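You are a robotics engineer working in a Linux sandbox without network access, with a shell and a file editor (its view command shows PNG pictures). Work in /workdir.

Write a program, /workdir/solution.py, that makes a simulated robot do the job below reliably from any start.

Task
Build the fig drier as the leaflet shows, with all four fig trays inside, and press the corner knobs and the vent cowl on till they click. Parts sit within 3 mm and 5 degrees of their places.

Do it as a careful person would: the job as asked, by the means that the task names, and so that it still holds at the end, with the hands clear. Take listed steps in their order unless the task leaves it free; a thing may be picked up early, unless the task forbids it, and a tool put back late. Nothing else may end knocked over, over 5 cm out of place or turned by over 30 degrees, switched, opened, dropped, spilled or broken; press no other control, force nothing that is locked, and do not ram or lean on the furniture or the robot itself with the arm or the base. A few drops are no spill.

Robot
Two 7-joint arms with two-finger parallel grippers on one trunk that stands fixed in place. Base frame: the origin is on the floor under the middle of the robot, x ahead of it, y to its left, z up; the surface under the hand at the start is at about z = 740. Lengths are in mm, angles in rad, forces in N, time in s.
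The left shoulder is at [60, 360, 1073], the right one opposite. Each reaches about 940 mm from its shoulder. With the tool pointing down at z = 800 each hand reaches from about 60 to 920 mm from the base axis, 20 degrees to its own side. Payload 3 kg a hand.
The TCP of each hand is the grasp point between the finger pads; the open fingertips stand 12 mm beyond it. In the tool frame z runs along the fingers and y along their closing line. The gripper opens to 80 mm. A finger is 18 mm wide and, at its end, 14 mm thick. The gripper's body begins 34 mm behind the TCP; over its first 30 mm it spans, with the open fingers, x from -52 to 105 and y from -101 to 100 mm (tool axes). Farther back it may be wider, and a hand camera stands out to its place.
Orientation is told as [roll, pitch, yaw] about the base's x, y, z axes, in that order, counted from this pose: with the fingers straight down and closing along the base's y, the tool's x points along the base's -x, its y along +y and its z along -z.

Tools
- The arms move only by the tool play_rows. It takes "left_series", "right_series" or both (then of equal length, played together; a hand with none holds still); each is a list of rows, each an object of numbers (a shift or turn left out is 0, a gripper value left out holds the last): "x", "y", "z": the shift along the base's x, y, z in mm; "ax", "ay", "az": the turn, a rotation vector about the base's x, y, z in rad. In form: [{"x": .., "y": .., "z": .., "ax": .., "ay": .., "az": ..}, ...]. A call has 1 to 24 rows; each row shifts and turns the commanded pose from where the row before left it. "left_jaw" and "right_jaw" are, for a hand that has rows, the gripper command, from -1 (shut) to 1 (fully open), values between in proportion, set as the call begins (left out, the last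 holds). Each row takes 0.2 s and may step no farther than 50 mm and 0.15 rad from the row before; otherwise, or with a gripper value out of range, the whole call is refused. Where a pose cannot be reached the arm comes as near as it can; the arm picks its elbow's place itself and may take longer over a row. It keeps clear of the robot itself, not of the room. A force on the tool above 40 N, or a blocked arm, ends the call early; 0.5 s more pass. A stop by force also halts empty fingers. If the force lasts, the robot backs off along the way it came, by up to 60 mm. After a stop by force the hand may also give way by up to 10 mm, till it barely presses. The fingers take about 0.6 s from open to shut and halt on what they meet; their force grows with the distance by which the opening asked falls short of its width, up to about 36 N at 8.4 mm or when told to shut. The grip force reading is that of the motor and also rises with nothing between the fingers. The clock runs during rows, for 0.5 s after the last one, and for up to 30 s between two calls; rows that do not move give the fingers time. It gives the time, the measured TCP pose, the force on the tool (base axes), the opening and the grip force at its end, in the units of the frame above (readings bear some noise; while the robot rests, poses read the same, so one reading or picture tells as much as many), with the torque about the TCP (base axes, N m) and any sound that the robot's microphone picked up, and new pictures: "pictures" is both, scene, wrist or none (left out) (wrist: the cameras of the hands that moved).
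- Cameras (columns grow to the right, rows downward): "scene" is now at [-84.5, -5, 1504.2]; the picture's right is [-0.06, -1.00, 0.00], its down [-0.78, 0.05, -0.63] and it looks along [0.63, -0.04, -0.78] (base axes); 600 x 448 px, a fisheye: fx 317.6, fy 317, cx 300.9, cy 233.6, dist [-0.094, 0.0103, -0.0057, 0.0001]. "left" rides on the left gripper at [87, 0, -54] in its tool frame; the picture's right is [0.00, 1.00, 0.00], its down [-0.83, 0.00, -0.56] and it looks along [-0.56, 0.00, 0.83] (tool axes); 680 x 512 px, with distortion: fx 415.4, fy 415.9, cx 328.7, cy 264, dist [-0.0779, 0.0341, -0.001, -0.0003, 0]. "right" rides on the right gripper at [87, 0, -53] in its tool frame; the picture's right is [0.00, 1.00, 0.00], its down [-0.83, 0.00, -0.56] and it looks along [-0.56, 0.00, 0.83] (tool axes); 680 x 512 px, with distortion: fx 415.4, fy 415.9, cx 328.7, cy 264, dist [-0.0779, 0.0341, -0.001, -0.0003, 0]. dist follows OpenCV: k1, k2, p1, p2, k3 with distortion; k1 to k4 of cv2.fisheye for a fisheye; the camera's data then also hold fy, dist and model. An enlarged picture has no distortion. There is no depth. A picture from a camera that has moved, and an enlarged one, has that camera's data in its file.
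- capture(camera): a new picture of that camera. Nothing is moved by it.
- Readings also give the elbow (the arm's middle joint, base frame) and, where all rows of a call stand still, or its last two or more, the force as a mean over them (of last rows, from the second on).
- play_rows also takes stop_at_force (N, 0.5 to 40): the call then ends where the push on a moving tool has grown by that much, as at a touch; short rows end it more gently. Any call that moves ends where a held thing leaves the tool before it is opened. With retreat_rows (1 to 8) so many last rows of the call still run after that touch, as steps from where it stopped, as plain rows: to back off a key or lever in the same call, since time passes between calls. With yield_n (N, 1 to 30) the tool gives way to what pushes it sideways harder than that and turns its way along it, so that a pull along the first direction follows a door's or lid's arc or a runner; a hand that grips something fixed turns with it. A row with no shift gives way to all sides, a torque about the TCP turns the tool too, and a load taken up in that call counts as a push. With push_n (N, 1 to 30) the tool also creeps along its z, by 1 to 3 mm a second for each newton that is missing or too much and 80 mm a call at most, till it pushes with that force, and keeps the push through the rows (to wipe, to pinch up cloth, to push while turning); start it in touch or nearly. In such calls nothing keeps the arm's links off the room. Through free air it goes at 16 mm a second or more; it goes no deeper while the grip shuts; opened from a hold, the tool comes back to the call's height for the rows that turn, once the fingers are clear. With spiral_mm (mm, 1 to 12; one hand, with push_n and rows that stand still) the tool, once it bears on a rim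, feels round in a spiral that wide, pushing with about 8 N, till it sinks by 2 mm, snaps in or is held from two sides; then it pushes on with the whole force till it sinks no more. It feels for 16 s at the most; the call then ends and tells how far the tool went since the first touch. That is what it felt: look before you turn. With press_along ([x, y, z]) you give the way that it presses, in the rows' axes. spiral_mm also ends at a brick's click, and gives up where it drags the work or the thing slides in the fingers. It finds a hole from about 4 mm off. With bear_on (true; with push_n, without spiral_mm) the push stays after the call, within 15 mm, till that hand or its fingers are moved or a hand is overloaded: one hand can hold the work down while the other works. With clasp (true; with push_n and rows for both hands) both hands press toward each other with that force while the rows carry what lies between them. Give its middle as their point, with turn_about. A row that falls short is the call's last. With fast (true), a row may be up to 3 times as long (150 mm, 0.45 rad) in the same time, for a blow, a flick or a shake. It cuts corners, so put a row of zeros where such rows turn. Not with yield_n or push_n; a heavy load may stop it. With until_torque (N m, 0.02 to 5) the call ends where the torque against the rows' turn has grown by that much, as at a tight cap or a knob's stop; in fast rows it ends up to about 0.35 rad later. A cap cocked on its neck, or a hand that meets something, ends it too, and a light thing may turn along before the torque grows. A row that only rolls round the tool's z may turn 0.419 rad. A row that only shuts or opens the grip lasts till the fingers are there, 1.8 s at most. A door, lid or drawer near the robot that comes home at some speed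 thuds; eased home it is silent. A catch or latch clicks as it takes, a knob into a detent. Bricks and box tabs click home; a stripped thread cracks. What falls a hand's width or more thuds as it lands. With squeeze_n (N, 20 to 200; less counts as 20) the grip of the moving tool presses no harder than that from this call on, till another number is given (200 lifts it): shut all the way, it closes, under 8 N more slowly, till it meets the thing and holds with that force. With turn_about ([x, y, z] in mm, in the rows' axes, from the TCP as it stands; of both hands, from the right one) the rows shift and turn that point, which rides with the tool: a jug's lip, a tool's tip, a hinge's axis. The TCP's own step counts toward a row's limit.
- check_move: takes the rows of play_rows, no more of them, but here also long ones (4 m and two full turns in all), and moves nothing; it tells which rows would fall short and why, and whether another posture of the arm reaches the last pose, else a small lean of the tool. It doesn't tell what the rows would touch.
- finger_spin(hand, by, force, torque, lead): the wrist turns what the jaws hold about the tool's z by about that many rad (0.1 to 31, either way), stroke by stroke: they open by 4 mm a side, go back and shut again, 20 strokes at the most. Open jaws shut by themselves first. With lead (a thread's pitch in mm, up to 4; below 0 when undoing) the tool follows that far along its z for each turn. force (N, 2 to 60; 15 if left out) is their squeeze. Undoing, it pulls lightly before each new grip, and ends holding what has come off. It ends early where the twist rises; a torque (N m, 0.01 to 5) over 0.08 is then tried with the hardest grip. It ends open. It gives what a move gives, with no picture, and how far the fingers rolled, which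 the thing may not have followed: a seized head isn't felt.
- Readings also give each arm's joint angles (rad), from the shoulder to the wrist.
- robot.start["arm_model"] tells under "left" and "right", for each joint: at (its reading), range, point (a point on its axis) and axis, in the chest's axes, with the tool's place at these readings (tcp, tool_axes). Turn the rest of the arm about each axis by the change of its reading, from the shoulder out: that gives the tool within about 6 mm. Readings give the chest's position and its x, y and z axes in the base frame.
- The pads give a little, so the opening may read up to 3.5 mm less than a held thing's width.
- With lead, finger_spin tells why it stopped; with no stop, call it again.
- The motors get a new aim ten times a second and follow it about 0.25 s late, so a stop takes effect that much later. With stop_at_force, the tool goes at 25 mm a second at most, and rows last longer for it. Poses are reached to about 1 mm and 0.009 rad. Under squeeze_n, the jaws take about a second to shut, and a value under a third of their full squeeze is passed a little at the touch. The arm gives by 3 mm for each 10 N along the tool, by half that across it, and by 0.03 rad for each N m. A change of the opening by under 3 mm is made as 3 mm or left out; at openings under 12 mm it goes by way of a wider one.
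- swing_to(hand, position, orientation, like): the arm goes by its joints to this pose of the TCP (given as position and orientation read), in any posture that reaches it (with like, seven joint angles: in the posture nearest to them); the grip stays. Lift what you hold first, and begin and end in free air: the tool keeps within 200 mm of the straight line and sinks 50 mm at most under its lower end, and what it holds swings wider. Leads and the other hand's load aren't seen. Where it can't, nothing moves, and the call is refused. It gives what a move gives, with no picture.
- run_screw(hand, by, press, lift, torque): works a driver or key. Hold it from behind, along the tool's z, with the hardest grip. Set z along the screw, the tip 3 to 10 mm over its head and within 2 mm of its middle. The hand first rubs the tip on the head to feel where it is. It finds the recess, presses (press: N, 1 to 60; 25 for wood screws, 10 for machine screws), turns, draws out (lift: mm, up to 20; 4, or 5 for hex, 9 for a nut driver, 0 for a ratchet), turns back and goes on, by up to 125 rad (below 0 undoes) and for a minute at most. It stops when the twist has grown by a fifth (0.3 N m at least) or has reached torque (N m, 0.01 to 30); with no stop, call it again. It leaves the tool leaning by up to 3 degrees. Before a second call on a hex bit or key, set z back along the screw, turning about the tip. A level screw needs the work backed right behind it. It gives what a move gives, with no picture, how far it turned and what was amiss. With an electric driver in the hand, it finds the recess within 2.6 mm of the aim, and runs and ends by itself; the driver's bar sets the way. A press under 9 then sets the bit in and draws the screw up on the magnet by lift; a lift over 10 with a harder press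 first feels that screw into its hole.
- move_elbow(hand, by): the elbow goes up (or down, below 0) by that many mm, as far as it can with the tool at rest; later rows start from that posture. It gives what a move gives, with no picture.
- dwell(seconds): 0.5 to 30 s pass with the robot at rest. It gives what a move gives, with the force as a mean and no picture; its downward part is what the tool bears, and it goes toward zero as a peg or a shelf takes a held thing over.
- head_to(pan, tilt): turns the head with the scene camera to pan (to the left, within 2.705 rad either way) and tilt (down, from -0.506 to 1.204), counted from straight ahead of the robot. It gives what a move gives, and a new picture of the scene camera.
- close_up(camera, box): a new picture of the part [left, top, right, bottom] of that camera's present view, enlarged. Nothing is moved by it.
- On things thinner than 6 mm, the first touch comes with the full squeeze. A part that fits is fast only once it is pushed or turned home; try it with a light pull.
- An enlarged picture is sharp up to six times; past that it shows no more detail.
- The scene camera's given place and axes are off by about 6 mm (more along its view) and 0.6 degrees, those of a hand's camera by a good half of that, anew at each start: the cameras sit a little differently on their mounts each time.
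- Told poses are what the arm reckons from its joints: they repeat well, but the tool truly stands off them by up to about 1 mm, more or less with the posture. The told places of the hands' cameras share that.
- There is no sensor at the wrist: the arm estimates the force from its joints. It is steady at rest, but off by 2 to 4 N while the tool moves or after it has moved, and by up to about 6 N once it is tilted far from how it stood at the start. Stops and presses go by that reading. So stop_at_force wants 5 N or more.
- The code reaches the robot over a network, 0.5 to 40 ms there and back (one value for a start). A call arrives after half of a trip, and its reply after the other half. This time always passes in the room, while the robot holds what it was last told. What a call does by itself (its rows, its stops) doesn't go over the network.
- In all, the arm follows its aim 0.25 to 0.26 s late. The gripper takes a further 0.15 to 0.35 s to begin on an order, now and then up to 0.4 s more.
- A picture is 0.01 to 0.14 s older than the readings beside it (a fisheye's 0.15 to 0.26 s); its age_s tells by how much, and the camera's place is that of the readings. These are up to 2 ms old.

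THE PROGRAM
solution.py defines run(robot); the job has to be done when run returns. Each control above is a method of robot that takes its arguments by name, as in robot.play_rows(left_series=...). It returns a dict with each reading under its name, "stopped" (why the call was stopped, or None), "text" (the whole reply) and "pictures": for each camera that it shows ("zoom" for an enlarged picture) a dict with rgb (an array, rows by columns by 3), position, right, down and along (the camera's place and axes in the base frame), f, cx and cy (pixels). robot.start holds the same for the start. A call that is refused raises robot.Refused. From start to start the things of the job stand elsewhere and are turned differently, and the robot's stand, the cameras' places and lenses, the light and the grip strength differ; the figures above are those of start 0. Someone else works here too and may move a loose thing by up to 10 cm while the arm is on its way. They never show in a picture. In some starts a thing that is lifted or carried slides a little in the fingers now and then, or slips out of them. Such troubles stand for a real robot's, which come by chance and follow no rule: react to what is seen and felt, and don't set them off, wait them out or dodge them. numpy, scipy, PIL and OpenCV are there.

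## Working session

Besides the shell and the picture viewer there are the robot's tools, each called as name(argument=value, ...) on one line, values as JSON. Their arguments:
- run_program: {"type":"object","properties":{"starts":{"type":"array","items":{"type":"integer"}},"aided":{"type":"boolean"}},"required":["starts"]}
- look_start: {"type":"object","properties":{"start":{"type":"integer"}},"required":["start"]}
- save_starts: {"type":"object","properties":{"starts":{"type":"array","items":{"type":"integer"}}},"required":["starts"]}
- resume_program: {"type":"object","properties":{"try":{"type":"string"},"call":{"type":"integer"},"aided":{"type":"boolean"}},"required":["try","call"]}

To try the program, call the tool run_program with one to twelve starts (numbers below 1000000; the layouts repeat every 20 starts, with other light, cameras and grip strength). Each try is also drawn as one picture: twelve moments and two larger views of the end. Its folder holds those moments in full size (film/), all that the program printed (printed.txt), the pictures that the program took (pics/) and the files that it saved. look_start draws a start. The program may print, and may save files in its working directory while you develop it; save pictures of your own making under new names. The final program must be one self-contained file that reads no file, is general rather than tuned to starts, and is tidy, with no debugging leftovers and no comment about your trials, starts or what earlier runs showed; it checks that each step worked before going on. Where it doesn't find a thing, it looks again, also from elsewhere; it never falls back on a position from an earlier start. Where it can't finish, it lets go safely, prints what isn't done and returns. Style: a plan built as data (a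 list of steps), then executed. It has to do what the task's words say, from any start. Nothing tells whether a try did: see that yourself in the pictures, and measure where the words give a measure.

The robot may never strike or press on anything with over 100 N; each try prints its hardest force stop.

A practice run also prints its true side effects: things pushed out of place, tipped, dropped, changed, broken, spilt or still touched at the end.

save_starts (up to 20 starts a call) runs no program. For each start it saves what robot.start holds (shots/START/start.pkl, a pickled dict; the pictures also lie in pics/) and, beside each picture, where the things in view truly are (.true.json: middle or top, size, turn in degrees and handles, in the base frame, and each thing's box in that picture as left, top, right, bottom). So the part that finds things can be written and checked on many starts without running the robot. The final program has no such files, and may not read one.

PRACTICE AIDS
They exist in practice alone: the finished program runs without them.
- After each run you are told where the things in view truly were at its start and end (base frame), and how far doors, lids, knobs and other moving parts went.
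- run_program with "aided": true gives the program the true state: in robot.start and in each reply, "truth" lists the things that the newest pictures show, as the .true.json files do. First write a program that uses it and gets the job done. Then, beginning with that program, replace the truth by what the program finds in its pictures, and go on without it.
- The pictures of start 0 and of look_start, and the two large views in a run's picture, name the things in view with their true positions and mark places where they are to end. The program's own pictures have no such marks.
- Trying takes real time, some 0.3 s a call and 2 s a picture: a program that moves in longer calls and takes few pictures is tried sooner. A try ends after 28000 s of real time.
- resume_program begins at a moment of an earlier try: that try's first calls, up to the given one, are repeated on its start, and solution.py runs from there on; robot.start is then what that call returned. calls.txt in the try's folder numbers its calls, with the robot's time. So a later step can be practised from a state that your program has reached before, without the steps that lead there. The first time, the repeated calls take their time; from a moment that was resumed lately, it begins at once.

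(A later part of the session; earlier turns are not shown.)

```bash
cd /workdir && cat src/60_arm.py src/70_bench.py
```

```text
# ---------------------------------------------------------------- an arm with its hand and camera

HAND_TO_WRIST, WRIST_OFFSET, ARM_LENGTH = 210.0, 88.0, 719.0
ROLL_MIDDLE, ROLL_RANGE, MOST_TILT = 0.785, 2.65, 1.0
LEAST_TURN = 0.006  # the arm follows neither smaller turns nor shifts of less than a whole millimetre
MOST_ROWS = 24
PLAIN_POSTURE = [0.0, 0.0, 0.0, 2.3, 0.0, 1.0]


class Setback(Exception):
    """Something did not work out; the step may be tried again."""


def row_of(step):
    return dict(zip(("x", "y", "z", "ax", "ay", "az"), map(float, step)))


def rows_through(poses):
    return [row_of([*(after - before)[:3, 3], *step_of(after @ inverse(before))[3:]])
            for before, after in zip(poses, poses[1:])]


class Arm:
    def __init__(self, robot, name, side):
        self.robot, self.name, self.side = robot, name, side
        self.shoulder = np.array([60.0, 360.0 * side, 1073.0])
        self.rest = at(330, 620 * side, 1050)
        self.read(robot.start)
        self.lens = View(robot.start["pictures"][name])
        self.mount = inverse(self.pose) @ self.lens.told
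        self.mount_error = self.posture_error = IDENTITY
        self.load = self.grip = self.lie = None  # the held part, the grip on it and its pose in the hand
        self.mate = None
        self.clicked = False

    def read(self, reply):
        self.reply = reply
        self.pose = at(*reply[self.name + "_position"])
        self.pose[:3, :3] = Rotation.from_euler("xyz", reply[self.name + "_orientation"]).as_matrix()
        self.opening = reply[self.name + "_width"]
        self.force = np.array(reply[self.name + "_wrist_force"])

    # What the arm can reach

    def wrist(self, pose):
        flange = moved(pose, (0, 0, HAND_TO_WRIST))
        outward = flange - self.shoulder
        outward -= pose[:3, 2] * (outward @ pose[:3, 2])
        return flange - WRIST_OFFSET * outward / np.linalg.norm(outward)

    def slack(self, pose):
        """How much farther the arm could stretch."""
        return ARM_LENGTH - float(np.linalg.norm(self.wrist(pose) - self.shoulder))

    def easy_yaw(self, pose):
        """The yaw at which the last joint is in the middle of its range."""
        x, y = pose[:2, 3] - self.shoulder[:2]
        return math.atan2(y, x) - self.side * ROLL_MIDDLE

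    def roll(self, pose):
        return wrapped(yaw_of(pose) - self.easy_yaw(pose))

    def strain(self, pose):
        """How awkward a pose is: best the hand is upright, faces away from the shoulder and has reach to spare."""
        return 8 * abs(self.roll(pose) - self.side * ROLL_MIDDLE) + 60 * tilt_of(pose) - min(self.slack(pose), 25)

    def reaches(self, pose, spare=6.0):
        tilt = tilt_of(pose)
        return tilt < MOST_TILT and abs(self.roll(pose)) < ROLL_RANGE - 0.6 * tilt and self.slack(pose) > spare

    def within_reach(self, pose):
        for _ in range(3):
            inward = self.shoulder[:2] - pose[:2, 3]
            pose = at(*(max(0.0, 3.0 - self.slack(pose)) * inward / np.linalg.norm(inward))) @ pose
        return pose

    # Moving

    def way(self, start, goal, stride, turn=0.14):
        """Evenly spaced poses after start up to goal, turning the way that the last joint allows."""
        ends = []
        for pose in (start, goal):
            yaw = self.easy_yaw(pose) + self.roll(pose)
            ends.append(np.r_[step_of(pose @ at(yaw=-yaw)), yaw])
        change = ends[1] - ends[0]
        count = math.ceil(max(np.linalg.norm(change[:3]) / stride, (np.linalg.norm(change[3:6]) + abs(change[6])) / turn, 1))
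        return [self.within_reach(motion(step) @ at(yaw=step[6])) for step in np.linspace(*ends, count + 1)[1:]]

    def play(self, rows, **options):
        """Plays the rows; returns why they were stopped, if they were."""
        self.posture_error = IDENTITY
        for first in range(0, len(rows), MOST_ROWS):
            self.read(self.robot.play_rows(**{self.name + "_series": rows[first:first + MOST_ROWS]}, **options))
            self.clicked |= any(sound in str(self.reply.get("heard")) for sound in ("snap", "click"))
            if self.load and self.opening < min(self.grip.width - 4, 15):
                self.load.lost = True
                raise Setback(f"the {self.let_go().kind.name} slipped out of the fingers")
            if self.reply["stopped"]:
                return self.reply["stopped"]
        return None

    def move(self, *goals, start=None, stride=40.0, **options):
        """Goes through the goals, or, given a start, makes the steps that would lead from there through them."""
        poses = [self.pose if start is None else start]
        for goal in goals:
            poses += self.way(poses[-1], goal, stride)
        return self.play(rows_through(poses), **options)

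    def go(self, *goals, stride=40.0):
        """A move through free air."""
        stopped = self.move(*goals, stride=stride)
        if stopped:
            raise Setback(f"the {self.name} arm was {stopped}")

    def lift(self, height, stride=10.0):
        self.go(raised(self.pose, height), stride=stride)

    def feel(self, shift, force=7.0, stride=3.0):
        """A slow shift that ends at a touch; returns whether it did."""
        return bool(self.move(at(*shift) @ self.pose, stride=stride, stop_at_force=force))

    def press(self, force):
        """Presses down step by step, up to this force or a click; returns by how much the aim was lowered."""
        self.clicked, rest, travel = False, self.force[2], 0.0
        while not self.clicked and self.force[2] - rest < force and travel < 1.5 * force:
            travel += 3.0
            if self.play([{"z": -1.0}] * 3):
                break
        return travel

    def settle(self, goal, point=(0.0, 0.0, 0.0)):
        """Goes to the goal and corrects the pose until a point of the hand is where the goal has it."""
        self.go(goal, stride=20.0)
        for may_turn in (True, True, False, False):
            turn = step_of(goal @ inverse(self.pose))[3:]
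            turn *= may_turn * (np.abs(turn) > LEAST_TURN)
            lever = moved(motion([0, 0, 0, *turn]), self.pose[:3, :3] @ point)
            shift = np.round(0.85 * (moved(goal, point) - self.pose[:3, 3] - lever))
            if not (turn.any() or shift.any()):
                return
            self.play([row_of([*shift, *turn])])

    def raise_elbow(self):
        """Brings an elbow that has sunk to one side back up, so that the forearm comes down from above."""
        sideways = np.cross(UP, self.wrist(self.pose) - self.shoulder)
        if abs((self.reply[self.name + "_elbow"] - self.shoulder) @ sideways) > 120 * np.linalg.norm(sideways):
            self.read(self.robot.move_elbow(hand=self.name, by=200))

    def untwist(self):
        """Swings the arm, far from everything, back into its plain posture if its upper arm has twisted."""
        joints = list(self.reply[self.name + "_joint angles"])
        if abs(joints[2]) > 0.8:
            try:
                self.read(self.robot.swing_to(hand=self.name, position=self.reply[self.name + "_position"],
                                              orientation=self.reply[self.name + "_orientation"],
                                              like=PLAIN_POSTURE + joints[6:]))
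            except self.robot.Refused:
                self.raise_elbow()

    def set_jaws(self, opening):
        if abs(opening - self.opening) > 2:
            self.play([{"x": 0.0}] * 2, **{self.name + "_jaw": opening / 40.0 - 1.0})

    def held(self):
        """The pose of the part in the hand."""
        return self.pose @ self.lie

    def let_go(self):
        part, self.load = self.load, None
        part.pose = self.held()
        self.set_jaws(self.grip.opening)
        return part

    def body(self):
        return hand_shape(round(self.opening))

    # Looking

    def looking_at(self, point, distance, yaw, pitch=0.0):
        """The hand's pose that has a point before its camera, well below the fingers in the picture."""
        turned = at(yaw=yaw) @ pitched(pitch)
        return at(*(point - moved(turned @ self.mount, distance * np.array([0.0, -0.17, 0.985])))) @ turned

    def look(self, points):
        """An enlarged picture of these points."""
        error = self.mount_error @ self.posture_error
        self.lens.pose = self.pose @ self.mount @ error
        picture = self.robot.close_up(camera=self.name, box=self.lens.box_around(points))["pictures"]["zoom"]
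        return View(picture, error, [(Shape(meshes=self.body().boxes[:6]), self.pose), (self.mate.body(), self.mate.pose)])


# ---------------------------------------------------------------- the table and what is on it

TABLE_Z = 740.0
AREA = np.array([[505.0, -720.0], [940.0, 720.0]])  # where parts may lie; behind it stands the leaflet
EMPTY_HEIGHT, LOAD_HEIGHT, BERTH = 220.0, 45.0, 25.0  # over the table, and from what stands on it


def around(pose, radius, height=0.0):
    return moved(upright(pose), circle(radius, 0.0, 12) + circle(radius, height, 12))


def surroundings(shape, pose, margin):
    """The corners of a box that holds the shape with a margin."""
    return moved(pose, list(itertools.product(*(shape.bounds + [[-margin], [margin]]).T)))


class Bench:
    """Knows where the parts are and moves the hands among them."""

    def __init__(self, robot):
        self.robot = robot
        self.arms = self.right, self.left = Arm(robot, "right", -1), Arm(robot, "left", 1)
        self.right.mate, self.left.mate = self.left, self.right
        self.parts = []
        self.table_z = TABLE_Z
        self.building = False

    def all_of(self, kind):
        return [part for part in self.parts if part.kind is kind]

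    @property
    def base(self):
        return self.all_of(BASES)[0]

    def standing(self, *but):
        return [part for part in self.parts if part not in (*but, self.left.load, self.right.load)]

    def nearer_arm(self, part):
        return max(self.arms, key=lambda arm: arm.slack(part.pose))

    def is_on_table(self, part):
        return part.kind.marks and abs(part.pose[2, 3] - self.table_z) < 4 and tilt_of(part.pose) < 0.06

    def assembly(self, holder):
        """The base or the rack with all that sits in it. Trays lie too loosely to be measured by."""
        members = [(part.kind.shape, part.seat) for part in self.parts if part.holder is holder]
        return Shape.joined([(holder.kind.shape, IDENTITY)] + [member for member in members if member[0] is not TRAY],
                            [member for member in members if member[0] is TRAY])

    def put_at(self, holder, pose):
        holder.pose = pose
        for part in self.parts:
            if part.holder is holder:
                part.note(pose @ part.seat)

    def obstacles(self, *but):
        return np.vstack([np.zeros((0, 3))] + [part.points() for part in self.standing(*but)])

    def is_clear(self, arm, pose, opening, points, margin=3.0):
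        """Whether the hand can come down to just before a pose, and from there along its fingers into it."""
        hand, wrist = hand_shape(opening), arm.wrist(pose)
        if hand.lowest(pose) < self.table_z:
            return False
        points = points[np.abs(points - pose[:3, 3]).max(1) < 450]
        forearm, offsets = (arm.shoulder - wrist) / np.linalg.norm(arm.shoulder - wrist), points - wrist
        off_forearm = np.linalg.norm(offsets - np.clip(offsets @ forearm, 0, 380)[:, None] * forearm, axis=1)
        return not (off_forearm.min(initial=99) < 62 or hand.escape(backed(pose, margin - 0.5), pose[:3, 2], points, margin)
                    or hand.escape(backed(pose, 35), UP, points, margin))

    def can_go(self, *moves):
        """Whether the joints allow some (arm, pose), one after the other; if a hand leans much, the robot is asked."""
        if all(tilt_of(goal) < 0.55 for _, goal in moves):
            return True
        poses = {arm: [arm.pose] for arm in self.arms}
        for arm, goal in moves:
            way = arm.way(arm.pose, backed(goal, 80), 300.0, 0.8) + [goal]
            poses[arm] += way
            poses[arm.mate] += poses[arm.mate][-1:] * len(way)
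        return "fall short" not in self.robot.check_move(**{arm.name + "_series": rows_through(poses[arm])
                                                            for arm in self.arms})["text"]

    def headroom(self, bodies, height):
        """How far some (shape, pose) have to rise to be this high over the table and over all that stands on it."""
        points = self.obstacles()
        points = points[points[:, 2] > self.table_z + height - BERTH]
        return max(max(self.table_z + height - shape.lowest(pose), shape.escape(pose, UP, points, BERTH))
                   for shape, pose in bodies)

    def overhead(self, arm, pose):
        """The pose straight above this one in which the hand, and its load, keep clear of everything."""
        load = [(arm.load.kind.shape, pose @ arm.lie)] if arm.load else []
        return raised(pose, self.headroom([(arm.body(), pose), *load], LOAD_HEIGHT if load else EMPTY_HEIGHT))

    def cross(self, arm, goal):
        """Up, across and down to the goal. A load is carried no higher than it has to be."""
        level = min(arm.pose[2, 3], goal[2, 3])
        poses = [raised(pose, level - pose[2, 3]) for pose in (arm.pose, *arm.way(arm.pose, goal, 38.0))]
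        heights = ndimage.maximum_filter1d([self.overhead(arm, pose)[2, 3] for pose in poses], 3)
        if arm.load:
            heights[[0, -1]] = np.maximum(heights[[0, -1]], (arm.pose[2, 3], goal[2, 3]))
        else:
            heights = np.maximum(heights, np.linspace(arm.pose[2, 3], goal[2, 3], len(poses)))
        heights = np.minimum(np.maximum.accumulate(heights), np.maximum.accumulate(heights[::-1])[::-1])
        arm.go(*(raised(pose, height - level) for pose, height in zip(poses, heights)))
        arm.raise_elbow()
        if arm.pose[2, 3] > goal[2, 3] + 2:
            arm.go(goal)

    def post(self, arm):
        """The pose from which an idle hand watches the drier."""
        return arm.looking_at(moved(self.base.pose, (0, 0, 150)), 520, -1.0 * arm.side, -0.45)

    def withdraw(self, arm, place):
        if misfit_of(arm.pose, place)[0] > 40:
            self.cross(arm, place)
            arm.untwist()

    def travel(self, arm, goal):
        """Goes to the goal, the other hand having withdrawn."""
        mate = arm.mate
        watches = self.building and mate.side * (self.post(mate)[1, 3] - goal[1, 3]) > 120
        self.withdraw(mate, self.post(mate) if watches else mate.rest)
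        if apart(arm.pose, goal) < 30 and misfit_of(arm.pose, goal)[1] < 0.15:
            arm.go(goal)
        else:
            self.cross(arm, goal)

    def park(self):
        for arm in sorted(self.arms, key=lambda arm: -arm.side * arm.pose[1, 3]):
            self.withdraw(arm, arm.rest)
```

```bash
cd /workdir && cat src/72_scout.py
```

```text
# ---------------------------------------------------------------- looking

# How far off a pose may be, along and about its own axes.
ON_A_PLANE = (6.0, 6.0, 0.7, 0.002, 0.002, 0.06)
IN_THE_RACK = (3.0, 3.0, 1.0, 0.005, 0.02, 0.02)
LOOSELY_SEATED = (3.0, 3.0, 3.0, 0.02, 0.02, 0.02)
MOVED = (60.0, 60.0, 0.7, 0.002, 0.002, 0.2)
ANYHOW = (8.0, 8.0, 8.0, 0.12, 0.12, 0.12)
DRIER_PLAY = (3.0, 3.0, 0.7, 0.003, 0.003, 0.02)
BETWEEN_THE_ARMS = (1.2, 1.2, 1.2, 0.002, 0.002, 0.003)


class Scout(Bench):
    """Finds the parts and measures them."""

    def __init__(self, robot):
        super().__init__(robot)
        self.head_error = IDENTITY

    # Looking over the table

    def head_views(self):
        self.park()
        lens = View(self.robot.head_to(pan=0.0, tilt=0.8)["pictures"]["scene"], self.head_error)
        boxes = [lens.box_around(around(at(AREA[:, 0].mean(), y, self.table_z), 230, 60)) for y in (440, 0, -440)]
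        return [View(self.robot.close_up(camera="scene", box=box)["pictures"]["zoom"], self.head_error)
                for box in boxes]

    @staticmethod
    def is_taken(kind, pose, others):
        """Whether a part of this kind could not stand there for the others."""
        core = moved(pose, circle(0.2 * kind.spacing, 0.0))
        return any(other.kind.shape.gap(moved(inverse(other.pose), core)) < 0 for other in others)

    def candidates(self, views, kind, low, high, others, blockers=()):
        """The places at which the views show a part of this kind on the table, the likeliest first."""
        shape, found = FULL_RACK if kind is RACKS else kind.shape, []
        for guess, alike in search(views, kind, np.maximum(low, AREA[0]), np.minimum(high, AREA[1]), self.table_z):
            if not self.is_taken(kind, guess, others):
                starts = [(0, shift, 0, 0, 0, 0) for shift in (-20, -10, 0, 10, 20)] if kind is RACKS else (None,)
                pose, agreement = fit(views, shape, guess, ON_A_PLANE, blockers, starts=starts)
                if agreement > kind.least_agreement:
                    found.append((upright(pose), alike * agreement))
        return [pose for pose, merit in sorted(found, key=lambda entry: -entry[1]) if merit > kind.least_merit]

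    def enter(self, views, kinds):
        """Notes the parts in the views that are still missing; a small one only if a close look bears it out."""
        for kind in kinds:
            missing = len(self.all_of(kind)) < kind.count
            for pose in self.candidates(views, kind, *AREA, self.parts) if missing else ():
                if len(self.all_of(kind)) < kind.count and not self.is_taken(kind, pose, self.parts):
                    if kind is BASES and pose[1, 1] < pose[0, 1]:
                        pose = pose @ at(yaw=math.pi)  # its front is the opening that faces the left arm
                    self.parts.append(part := Part(kind, pose))
                    if kind.round and not self.visit(self.nearer_arm(part), part):
                        self.parts.remove(part)
                    if kind is RACKS:
                        self.parts += [Part(FRAMES, pose @ seat, part, seat) for seat in FRAMES_IN_RACK]
                        self.parts += [Part(SCREENS, pose @ seat, part, seat) for seat in SCREENS_IN_RACK]

    def survey(self, views, needed):
        """Finds the parts in the head's views, and with the hands' cameras those needed that do not show there."""
        self.parts = []
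        self.enter(views, needed)
        for arm, y, yaw in ((self.right, -440, 0), (self.right, -200, 0), (self.right, -560, 0.8),
                            (self.left, 0, -0.5), (self.left, 230, 0), (self.left, 480, 0)):
            for x in (700, 500):
                if any(len(self.all_of(kind)) < kind.count for kind in needed):
                    self.travel(arm, at(x, y, 1040, yaw))
                    self.enter([arm.look(around(at(x + 100, y, self.table_z), 400))], needed)
        for kind in needed:
            if not self.all_of(kind):
                raise Setback(f"no {kind.name} was found")
            self.parts += [Part(kind, self.all_of(kind)[0].pose, lost=True) for _ in range(kind.count - len(self.all_of(kind)))]

    def free_area(self, views):
        """The corners of the piece of the table on which things can be set down."""
        pose, agreement = fit(views, TABLE, at(AREA[0, 0] + 5, 0, self.table_z), (10, 100, 0.7, 0.002, 0.002, 0.003),
                              starts=[(0, y, 0, 0, 0, 0) for y in range(-160, 161, 10)])
        corners = moved(pose, [(8, 635, 0), (8, -635, 0)]) if agreement > 1.4 * CLEAR_SIGHT else np.zeros((0, 3))
        points = np.vstack([self.obstacles(), corners])[:, :2]
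        return np.array([points.min(0), np.minimum(points.max(0), AREA[1])])

    # Looking at one part

    def blockers(self, part, pose):
        return [(other.kind.shape, other.pose) for other in self.standing(part)
                if apart(other.pose, pose) < 420 and not other.lost]

    def sight(self, arm, part):
        """Measures a part at its last place; returns whether it is still there."""
        kind = part.kind
        spread = ON_A_PLANE if self.is_on_table(part) else IN_THE_RACK if part.holder else LOOSELY_SEATED
        view = arm.look(surroundings(kind.shape, part.pose, 15))
        pose, agreement = fit([view], kind.shape, part.pose, spread, self.blockers(part, part.pose))
        least = CLEAR_SIGHT * (0.6 if part.stray and not self.is_on_table(part) else 1.0)
        shift = np.linalg.norm(moved(pose, kind.middle) - moved(part.pose, kind.middle))
        there = agreement > least and shift < (20 if part.stray and agreement > 1.5 * CLEAR_SIGHT else 7)
        if there:
            part.note(pose)
        return there

    def visit(self, arm, part, yaw=0.0):
        """Looks for a part from high up, where it is seen even if it has been moved; returns whether it was."""
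        kind, spot = part.kind, part.pose[:2, 3]
        if part.holder:
            self.travel(arm, self.overhead(arm, arm.looking_at(moved(part.holder.pose, 90 * UP), 400, yaw)))
            self.locate(arm, part.holder)
            return True
        self.travel(arm, self.overhead(arm, at(*part.pose[:3, 3], yaw) @ at(x=-60)))
        view = arm.look(around(part.pose, np.linalg.norm(kind.shape.bounds[1, :2]) + 120, kind.top[2]))
        others = [other for other in self.standing(part) if apart(other.pose, part.pose) > kind.spacing / 2]
        blockers = self.blockers(part, part.pose)
        poses = self.candidates([view], kind, spot - 125, spot + 125, others, blockers)
        if kind is COWLS:  # from above it may have just the table's colour
            pose, agreement = scan([view], kind.shape, part.pose, MOVED, blockers, count=40000)
            poses = [upright(pose)] if agreement > 1.2 * CLEAR_SIGHT else poses
        if poses:
            part.note(poses[0] if kind.count == 1 else min(poses, key=lambda pose: apart(pose, part.pose)))
        part.lost = not poses
        return bool(poses)

    def locate(self, arm, holder):
        """Measures the rack or the drier as a whole, even if it has been moved."""
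        shape, guess = self.assembly(holder), holder.pose
        view = arm.look(surroundings(shape, guess, 90))
        guesses = RACKS.spun(guess) if holder.kind is RACKS else [guess]
        guesses += [scan([view], shape, guess, spread, count=40000)[0] for spread in (np.divide(MOVED, 2), MOVED)]
        pose, agreement = best_of(*(method([view], shape, pose, ON_A_PLANE) for pose in guesses for method in (fit, scan)))
        if agreement < 0.7 * CLEAR_SIGHT:
            raise Setback(f"the {holder.kind.name} is not where it was")
        self.put_at(holder, pose)

    def sight_load(self, arm, cameras, play):
        """Measures how the part lies in the hand."""
        shape = arm.load.kind.shape
        sights = [(camera.look(surroundings(shape, arm.held(), 15)), shape, ()) for camera in cameras]
        step, traces = adjust(sights, lambda step: [arm.pose @ motion(step) @ arm.lie] * len(sights), play)
        if agreement_of(traces) > 0.7 * CLEAR_SIGHT:
            arm.lie = motion(step) @ arm.lie

    def measure(self, arm, part):
        """Measures the drier and a part at it together, with both hands' cameras; returns the part's pose on the base."""
        watcher, kind, shape = arm.mate, part.kind, self.assembly(self.base)
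        guess = arm.held() if part is arm.load else part.pose
        pivot, play = (arm.pose, kind.play) if part is arm.load else (guess, LOOSELY_SEATED)
        near = arm.look(surroundings(kind.shape, guess, 30))
        far = watcher.look(np.vstack([surroundings(shape, self.base.pose, 0), surroundings(kind.shape, guess, 0)]))

        def place(unknowns):
            base = self.base.pose
            drier, pose = base @ motion(unknowns[:6]), pivot @ motion(unknowns[6:12]) @ inverse(pivot) @ guess
            skew = base @ motion(unknowns[12:]) @ inverse(base)
            return drier, pose, skew @ drier, skew @ pose

        def attempt(start):
            drier, pose = place(start)[:2]
            sights = [(view, *seen) for view in (near, far)
                      for seen in ((shape, [(kind.shape, pose)]), (kind.shape, [(shape, drier)]))]
            unknowns, traces = adjust(sights, place, (*DRIER_PLAY, *play, *BETWEEN_THE_ARMS), start=start)
            return agreement_of(traces[1::2]), agreement_of(traces[::2]), unknowns

        seen, drier_seen, unknowns = attempt(np.zeros(18))
        if drier_seen < 1.25 * CLEAR_SIGHT:
            on_base = inverse(self.base.pose) @ guess
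            self.locate(watcher, self.base)
            if part is not arm.load:
                pivot = guess = self.base.pose @ on_base
            seen, drier_seen, unknowns = attempt(np.zeros(18))
        for spread in (np.divide(ANYHOW, 2), ANYHOW):
            if seen < 1.5 * kind.clear_sight:
                slid = scan([near, far], kind.shape, guess, spread, [(shape, place(unknowns)[0])])[0]
                other = attempt(np.r_[unknowns[:6], step_of(inverse(pivot) @ slid @ inverse(guess) @ pivot), unknowns[12:]])
                seen, drier_seen, unknowns = other if other[0] > seen + 0.04 else (seen, drier_seen, unknowns)
        if seen < kind.clear_sight or drier_seen < 0.7 * CLEAR_SIGHT:
            part.lost = part is not arm.load
            raise Setback(f"the {kind.name} is not seen at the drier")
        drier, pose, skewed, _ = place(unknowns)
        watcher.posture_error = inverse(far.told @ watcher.mount_error) @ drier @ inverse(skewed) @ far.pose
        self.put_at(self.base, drier)
        part.pose = pose
        if part is arm.load:
            arm.lie = inverse(arm.pose) @ pose
        return inverse(drier) @ pose

    # Looking for a part that is lost

    def views_around(self, point, radius):
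        """Pictures of what lies about a point, from all the sides that the hands can get to."""
        views, yaws = [], [2.8, 1.9, 0.95, 0.0, -0.95, -1.9, -2.8]
        for yaw in yaws if self.right.pose[1, 3] > -self.left.pose[1, 3] else yaws[::-1]:
            poses = {arm: self.overhead(arm, arm.looking_at(point, 380, yaw, -0.2)) for arm in self.arms}
            arm = max(self.arms, key=lambda arm: arm.reaches(poses[arm], -30) * (arm.slack(poses[arm]) + 30))
            if arm.reaches(poses[arm], -30):
                arm.set_jaws(80)
                self.travel(arm, poses[arm])
                views.append(arm.look(ball(radius, 0.0) + point))
        return views

    def inspect(self, part, guess):
        """Looks closely at a place; returns whether the part lies there, about as guessed or turned over."""
        kind, before = part.kind, part.pose
        views = self.views_around(moved(guess, kind.middle), np.linalg.norm(kind.shape.bounds[1] - kind.middle) + 25)
        pose, agreement, blockers = guess, 0.0, self.blockers(part, guess)
        for _ in range(2):
            pose, agreement = best_of((pose, agreement), *(scan(views, kind.shape, start, ANYHOW, blockers)
                                                           for start in kind.flipped(pose)))
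        if agreement < CLEAR_SIGHT or any(np.linalg.norm(moved(pose, kind.middle) - moved(place, kind.middle)) < 12
                                          for shape, place in blockers if shape is kind.shape):
            return False
        if kind is SCREENS:  # it is alike either way up, and topples over the edge that it lands on
            pose = min(pose, pose @ at(z=SCREEN_HEIGHT) @ rolled(math.pi),
                       key=lambda pose: apart(pose, before) + pose[2, 3])
        part.note(pose)
        part.holder, part.lost, part.stray, part.doubts = None, False, True, 0
        return True

    def recover(self, part):
        """Finds a lost part, near its last place or else anywhere on the table."""
        last = moved(part.pose, part.kind.middle)[:2]
        elsewhere = [np.array([AREA[:, 0].mean(), y]) for y in (-520, -180, 180, 520)]
        for spot in (last, *sorted(elsewhere, key=lambda spot: np.linalg.norm(spot - last))):
            views = self.views_around(np.r_[spot, self.table_z + 50], 260)
            low, high = np.maximum(spot - 260, AREA[0] - 60), np.minimum(spot + 260, AREA[1] + 60)
            hunt = Hunt(views, self.blockers(part, at(*spot)), part.kind,
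                        np.r_[low, self.table_z - CELL], np.r_[high, self.table_z + 310])
            if any(self.inspect(part, guess) for guess in hunt.guesses()):
                return self.park()
        raise Setback(f"a {part.kind.name} is nowhere to be seen")

    def find(self, kind):
        """The parts of a kind that wait to be built in, after looking for all that is lost."""
        for part in self.standing():
            if part.lost:
                self.recover(part)
        return [part for part in self.standing() if part.kind is kind and part.holder is not self.base]

    # Finding how the cameras truly sit

    def calibrate_hand(self, arm, part):
        """Finds how the hand's camera truly sits, from one part seen from several sides."""
        shape, guess, seen = part.kind.shape, part.pose, []
        for yaw, pitch in ((0, 0), (-1.2, 0), (0, 0.4), (1.57, 0), (2.3, 0.2), (3.0, 0)):
            arm.go(arm.looking_at(guess[:3, 3], 305, -arm.side * yaw, pitch))
            view = arm.look(moved(guess, 1.3 * shape.points))
            pose, _ = fit([view], shape, guess, (10, 10, 3, 0.001, 0.001, 0.03), reaches=(12, 8, 6, 4, 3, 2),
                          starts=[(x, y, 0, 0, 0, 0) for x in (-9, 0, 9) for y in (-9, 0, 9)])
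            pose, agreement = fit([view], shape, pose, (5, 5, 5, 0.02, 0.02, 0.02), reaches=(2, *FINE))
            if agreement < part.kind.least_agreement:
                raise Setback(f"the {part.kind.name} was lost from sight")
            seen.append((view.told, inverse(view.pose) @ pose))

        def misfit(unknowns):
            back = inverse(guess @ at(*unknowns[6:]))
            errors = [step_of(back @ told @ motion(unknowns[:6]) @ local) for told, local in seen]
            return np.r_[(errors / np.array([0.3, 0.3, 0.4, 0.002, 0.002, 0.002])).ravel(),
                         unknowns[:3] / 3, unknowns[3:6] / 0.005]

        result = least_squares(misfit, np.zeros(10), x_scale=[1, 1, 1, 0.01, 0.01, 0.01, 1, 1, 1, 0.01], loss="soft_l1")
        if np.abs(result.fun.reshape(-1, 6)[:, :3]).max() > 8:
            raise Setback(f"the views of the {part.kind.name} do not agree")
        arm.mount_error = motion(result.x[:6])
        part.pose = guess @ at(*result.x[6:])

    def calibrate_head(self, views, known):
        """Finds how the head's camera truly sits, from parts that the hands have measured."""
        pairs = []
        for part in known:
            spot = part.pose[:2, 3]
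            for pose in self.candidates(views, part.kind, spot - 40, spot + 40, [])[:1]:
                turn = yaw_of(part.pose) - yaw_of(pose)
                corners = [(x, y, 10) for x, y in both(70, 60)]
                pairs.append((moved(pose @ at(yaw=turn - wrapped(turn, math.pi)), corners), moved(part.pose, corners)))
        if not pairs:
            raise Setback("the head's camera does not show what the hands saw")
        seen, true = (np.vstack(points) for points in zip(*pairs))
        view = views[1]
        told = view.told

        def rays(camera, points):
            local = moved(inverse(camera), points)
            return local / np.linalg.norm(local, axis=1, keepdims=True)

        def misfit(step):
            camera = told @ motion(step)
            return np.r_[1000 * (rays(camera, true) - rays(view.pose, seen)).ravel(), step[:3] / 6, step[3:] / 0.01]

        step = least_squares(misfit, np.zeros(6), x_scale=[1, 1, 1, 0.001, 0.001, 0.001]).x
        self.head_error = motion(step)
        return [View(view.picture, self.head_error) for view in views]
```

```bash
cd /workdir && cat src/75_handler.py src/90_plan.py
```

```text
# ---------------------------------------------------------------- taking, passing and putting down


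@dataclass(eq=False)
class Hold:
    """A way for an arm to take a part where it lies."""
    arm: Arm
    part: Part
    pose: np.ndarray  # the part's, spun to suit the grip
    grip: Grip

    @cached_property
    def hand(self):
        return self.pose @ self.grip.pose


@lru_cache(maxsize=None)
def landing(kind, grip):
    """A part's pose as it meets the table: upright, or a round one as nearly so as the hand's body allows."""
    if grip.rough is not None:
        return grip.rough
    for lean in sorted(0.08 * np.arange(-40, 41), key=abs) if kind.round else ():
        pose = raised(pitched(lean), -kind.shape.lowest(pitched(lean)))
        if hand_shape(grip.opening).lowest(pose @ grip.pose) > 1.0:
            return pose
    return IDENTITY


class Handler(Scout):
    """Moves the parts about."""

    def __init__(self, robot):
        super().__init__(robot)
        self.misses = []  # hand poses in which the fingers did not get their part
        self.known_area = AREA

    @staticmethod
    def holds(arm, part, place, grips):
        """The ways in which an arm reaches a part that lies in this place."""
        found = (Hold(arm, part, pose, grip) for pose in part.kind.spun(place) for grip in grips)
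        return [hold for hold in found if arm.reaches(hold.hand)]

    def cost(self, hold):
        missed = sum((misfit_of(hold.hand, pose) < (10, 0.5)).all() for pose in self.misses)
        behind = moved(hold.hand, [(0, 101, 34), (0, -101, 34), (-105, 0, 36)])[:, 0].max() - AREA[1, 0]
        return hold.arm.strain(hold.hand) + hold.grip.cost + 150 * missed + 5 * max(behind, 0.0)

    def rough_holds(self, arm, part):
        """Ways to get hold of a round part just to move it, however it lies and however tight its place."""
        points, middle = part.points(), moved(part.pose, part.kind.middle)
        foot, outward = points[:, 2].min(), arm.easy_yaw(part.pose) + arm.side * ROLL_MIDDLE
        attitudes = [at(yaw=outward) @ pitched(-lean) @ at(yaw=yaw - outward)
                     for lean in (0.0, 0.1, 0.15, 0.2, 0.25, 0.3) for yaw in turns(36)]
        attitudes += [at(yaw=yaw) @ pitched(lean) for lean in (0.3, -0.3, 0.5, -0.5, 0.7, -0.7) for yaw in turns(36)]
        for attitude, aside in itertools.product(attitudes, (0, 4, -4)):
            hand = at(*middle) @ attitude @ at(x=aside)
            width = np.ptp(points @ hand[:3, 1])
            opening = round(width) + 10
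            rise = max(3.0 + abs(aside), foot + 2 - hand_shape(opening).lowest(hand))
            if rise < FINGERTIP - 2 and arm.reaches(hand := backed(hand, rise)):
                grip = Grip(inverse(part.pose) @ hand, width, opening, cost=10 * (width + rise) + 200 * tilt_of(hand),
                            rough=at(*-part.pose[:2, 3], -foot) @ part.pose)
                yield Hold(arm, part, part.pose, grip)

    def all_holds(self, part):
        holds = [hold for arm in self.arms for hold in self.holds(arm, part, part.pose, part.kind.grips)]
        holds += [hold for arm in self.arms if part.kind.round for hold in self.rough_holds(arm, part)]
        return sorted(holds, key=self.cost)

    def is_open(self, hold, margin=3.0):
        return (self.is_clear(hold.arm, hold.hand, hold.grip.opening, self.obstacles(hold.part), margin)
                and self.can_go((hold.arm, hold.hand)))

    def open_holds(self, holds):
        """The first few holds that are open, those ahead that leave the hand room to spare."""
        for margin in (3.0, 1.0):
            found = list(itertools.islice((hold for hold in holds if self.is_open(hold, margin)), 8))
            if found:
                break
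        return sorted(found, key=lambda hold: not self.is_open(hold, 7.0))

    def close_on(self, arm, part, grip):
        """From just before a part, looks at it once more, goes in and shuts the fingers on it."""
        if part is not arm.mate.load and not self.sight(arm, part):
            trouble = f"the {part.kind.name} is not where it was"
        else:
            goal = part.pose @ grip.pose
            arm.settle(backed(goal, 26))
            touched = arm.feel(-goal[:3, 2] * (26 + 6 * grip.pinch), 8, stride=2 if grip.pinch else 4)
            trouble = f"the fingers met something beside the {part.kind.name}"
            if not touched or (inverse(goal) @ arm.pose)[2, 3] < 2 + grip.pinch:
                if touched and grip.pinch:
                    arm.go(backed(arm.pose, -1.5))
                arm.set_jaws(0)
                if abs(arm.opening - grip.width) < (4 if grip.rough is None else 10):
                    arm.load, arm.grip, arm.lie = part, grip, inverse(grip.pose)
                    part.holder, part.doubts = None, 0
                    return
                trouble = f"the fingers missed the {part.kind.name}"
                arm.set_jaws(grip.opening)
            self.misses.append(goal)
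        arm.go(backed(arm.pose, 45), stride=15)
        part.doubts += 1
        part.lost = part is not arm.mate.load and (part.stray or part.doubts > 1)
        raise Setback(trouble)

    def pick(self, hold):
        """Picks a part up unless it turns out to have been moved; returns whether it did."""
        arm, part = hold.arm, hold.part
        part.pose = hold.pose
        if part.holder or self.is_on_table(part) and not part.stray:
            arm.set_jaws(80)
            if not self.visit(arm, part, yaw_of(hold.hand)) or (misfit_of(part.pose, hold.pose) > (12, 0.15)).any():
                return False
        arm.set_jaws(hold.grip.opening)
        self.travel(arm, backed(part.pose @ hold.grip.pose, 35))
        self.close_on(arm, part, hold.grip)
        if part.kind is TRAYS and self.building:
            on_base = moved(inverse(self.base.pose), part.points())
            if BASE.gap(on_base) < -10 and on_base[:, 1].mean() > 30:  # it sticks out of the drier
                arm.go(at(*self.base.pose[:3, :3] @ (0, 110 - on_base[:, 1].min(), 3)) @ arm.pose, stride=8)
        arm.lift(30)
        if hold.grip.pinch:
            self.sight_load(arm, [arm], ANYHOW)
        return True

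    def put_down(self, arm, pose):
        self.travel(arm, raised(pose, 25) @ inverse(arm.lie))
        self.sight_load(arm, [arm], arm.load.kind.play)
        arm.settle(raised(pose, 20) @ inverse(arm.lie))
        arm.feel((0, 0, -22), 6, stride=2)
        part = arm.let_go()
        part.lost, part.stray = tilt_of(pose) > 0.1, False
        part.pose = part.pose if part.lost else upright(part.pose, pose[2, 3])
        arm.go(backed(arm.pose, 35), stride=10)

    def free_spots(self, part, keep_off):
        """Places on the table for a part, the nearest first, that keep clear of these poses of the base."""
        kind, (low, high) = part.kind, self.known_area
        others, points = self.standing(part), self.obstacles(part)
        spots = [at(x, y, self.table_z, yaw) for x in np.arange(low[0], high[0], 15) for y in np.arange(low[1], high[1], 15)
                 for yaw in ((0.0,) if kind.round else (0.0, QUARTER))]
        room = kind.room + 10
        if kind.round and tilt_of(part.pose) > 0.1:  # it may roll, and the hand may have to take it from any side
            low, room = low + (40, 0), 125
        for spot in sorted(spots, key=lambda spot: apart(spot, part.pose)):
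            outline = moved(spot, kind.shape.points[::3])
            if ((outline[:, :2] > low) & (outline[:, :2] < high)).all() \
                    and all(BASE.gap(moved(inverse(pose), outline)) > room for pose in keep_off) \
                    and not self.is_taken(kind, spot, others) \
                    and kind.shape.gap(moved(inverse(spot), points)) > (35 if kind.round else 15):
                yield spot

    def landing_at(self, spot, arm, part, grip):
        """A pose at the spot in which the arm can set down a part that it holds by this grip, if there is one."""
        poses = [pose @ landing(part.kind, grip) for pose in part.kind.spun(spot)]
        for pose in sorted(poses, key=lambda pose: arm.strain(pose @ grip.pose)):
            if arm.reaches(pose @ grip.pose, 15) and self.is_open(Hold(arm, part, pose, grip)):
                return pose
        return None

    def shift(self, part, spots):
        """Sets a part down, as upright as can be, at the first of the spots to which an arm can carry it."""
        holds = self.open_holds(sorted(self.all_holds(part), key=lambda hold: tilt_of(landing(part.kind, hold.grip))
                                       + 4 * (hold.grip.rough is not None)))
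        for spot, hold in ((spot, hold) for spot in (spots if holds else ()) for hold in holds):
            pose = self.landing_at(spot, hold.arm, part, hold.grip)
            if pose is not None:
                if self.pick(hold):
                    self.put_down(hold.arm, pose)
                return True
        return False

    def put_back(self, arm):
        """Sets down what the hand holds: in its place in the rack, or on the table."""
        part = arm.load
        if part.kind.marks:
            poses = (self.landing_at(spot, arm, part, arm.grip) for spot in self.free_spots(part, [self.base.pose]))
        else:
            poses = (pose for pose in part.kind.spun(self.all_of(RACKS)[0].pose @ part.seat)
                     if arm.reaches(pose @ arm.grip.pose, 0))
        flat = at(*arm.held()[:2, 3], self.table_z) @ at(*-arm.held()[:3, 3]) @ arm.held()
        flat = raised(flat, self.headroom([(part.kind.shape, flat)], BERTH) - BERTH)
        self.put_down(arm, next((pose for pose in poses if pose is not None), flat))

    def meetings(self, giver, kind, held, grip):
        """Poses in the air, the best first, in which a part that is held so can be taken by the other hand."""
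        hand, ups = hand_shape(80), [held[:3, 2], grip.pose[:3, 2]][::giver.side]
        if abs(ups[0] @ ups[1]) > 0.5 or hand.escape(grip.pose, grip.pose[:3, 2], moved(held, hand.skin), 20):
            return []
        turn = Rotation.align_vectors([(0, 1, 1), (0, -1, 1)], ups)[0].as_rotvec()
        found = []
        for y, yaw in itertools.product((0, 130, -130, 260, -260), (0, 0.35, -0.35)):
            pose = at(620, y, self.table_z + 200, yaw) @ motion([0, 0, 0, *turn]) @ at(*-kind.middle)
            hands = ((giver, held), (giver.mate, grip.pose))
            if all(arm.reaches(pose @ place, 40) for arm, place in hands):
                pose = raised(pose, -200)
                rise = self.headroom([(kind.shape, pose)] + [(hand, pose @ place) for _, place in hands], LOAD_HEIGHT)
                found.append((rise + sum(arm.strain(pose @ place) for arm, place in hands), raised(pose, rise + 15)))
        return [pose for _, pose in sorted(found, key=lambda entry: entry[0])]

    def hand_over(self, giver, grip, pose):
        """Passes the held part to the other hand, which takes it by this grip."""
        taker, part = giver.mate, giver.load
        self.withdraw(taker, taker.rest)
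        self.cross(giver, pose @ inverse(giver.lie))
        taker.set_jaws(80)
        self.cross(taker, at(x=-90) @ backed(giver.held() @ grip.pose, 110))  # so as not to see it edge on
        for play in (ANYHOW, LOOSELY_SEATED):
            self.sight_load(giver, self.arms, play)
        part.pose, part.stray = giver.held(), True
        taker.go(*(backed(part.pose @ grip.pose, distance) for distance in (110, 35)), stride=20)
        taker.set_jaws(grip.opening)
        self.close_on(taker, part, grip)
        giver.let_go()
        giver.go(backed(giver.pose, 110), stride=15)
        self.withdraw(giver, giver.rest)
        self.sight_load(taker, [taker], part.kind.play)


# ---------------------------------------------------------------- the plan

TRIES = 10
CLEAR_AWAY = ("take the hands clear", Builder.finish)
PLAN = [
    ("find the parts", Builder.look_round),
    ("calibrate the right hand's camera", Builder.calibrate, "right", ROOFS),
    ("calibrate the left hand's camera", Builder.calibrate, "left", TRAYS),
    ("take stock of the parts", Builder.take_stock),
    ("clear a place to build at", Builder.clear_site),
    ("peg the nearer side frame into the base", Builder.build_in, FRAMES, NEAR_SEAT, Builder.stand_in),
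    ("draw the base within reach", Builder.site_base, NEAR_SEAT),
    ("peg the other side frame into the base", Builder.build_in, FRAMES, FAR_SEAT, Builder.stand_in),
    ("bring out the parts that the drier would hide", Builder.gather),
    ("slide the back screen down", Builder.build_in, SCREENS, BACK_SEAT, Builder.stand_in),
    *((f"slide fig tray {number} in", Builder.build_in, TRAYS, seat, Builder.slide_in)
      for number, seat in enumerate(TRAY_SEATS, 1)),
    ("slide the front screen down", Builder.build_in, SCREENS, FRONT_SEAT, Builder.stand_in),
    ("set the roof on the pegs", Builder.build_in, ROOFS, ROOF_SEAT, Builder.stand_in),
    *((f"press corner knob {number} on till it clicks", Builder.build_in, KNOBS, seat, Builder.set_on)
      for number, seat in enumerate(KNOB_SEATS, 1)),
    ("press the vent cowl on till it clicks", Builder.build_in, COWLS, COWL_SEAT, Builder.set_on),
    CLEAR_AWAY,
]


def carry_out(builder, name, action, *arguments):
    """Tries a step a few times; returns whether it was done."""
    for _ in range(TRIES):
        try:
            action(builder, *arguments)
            return True
        except (Setback, builder.robot.Refused) as trouble:
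            print(f"{name}: {trouble}")
    return False


def run(robot):
    builder = Builder(robot)
    for number, step in enumerate(PLAN):
        if not carry_out(builder, *step):
            carry_out(builder, *CLEAR_AWAY)
            print("Not done: " + "; ".join(name for name, *_ in PLAN[number:]))
            return
    print("The fig drier is built.")
```

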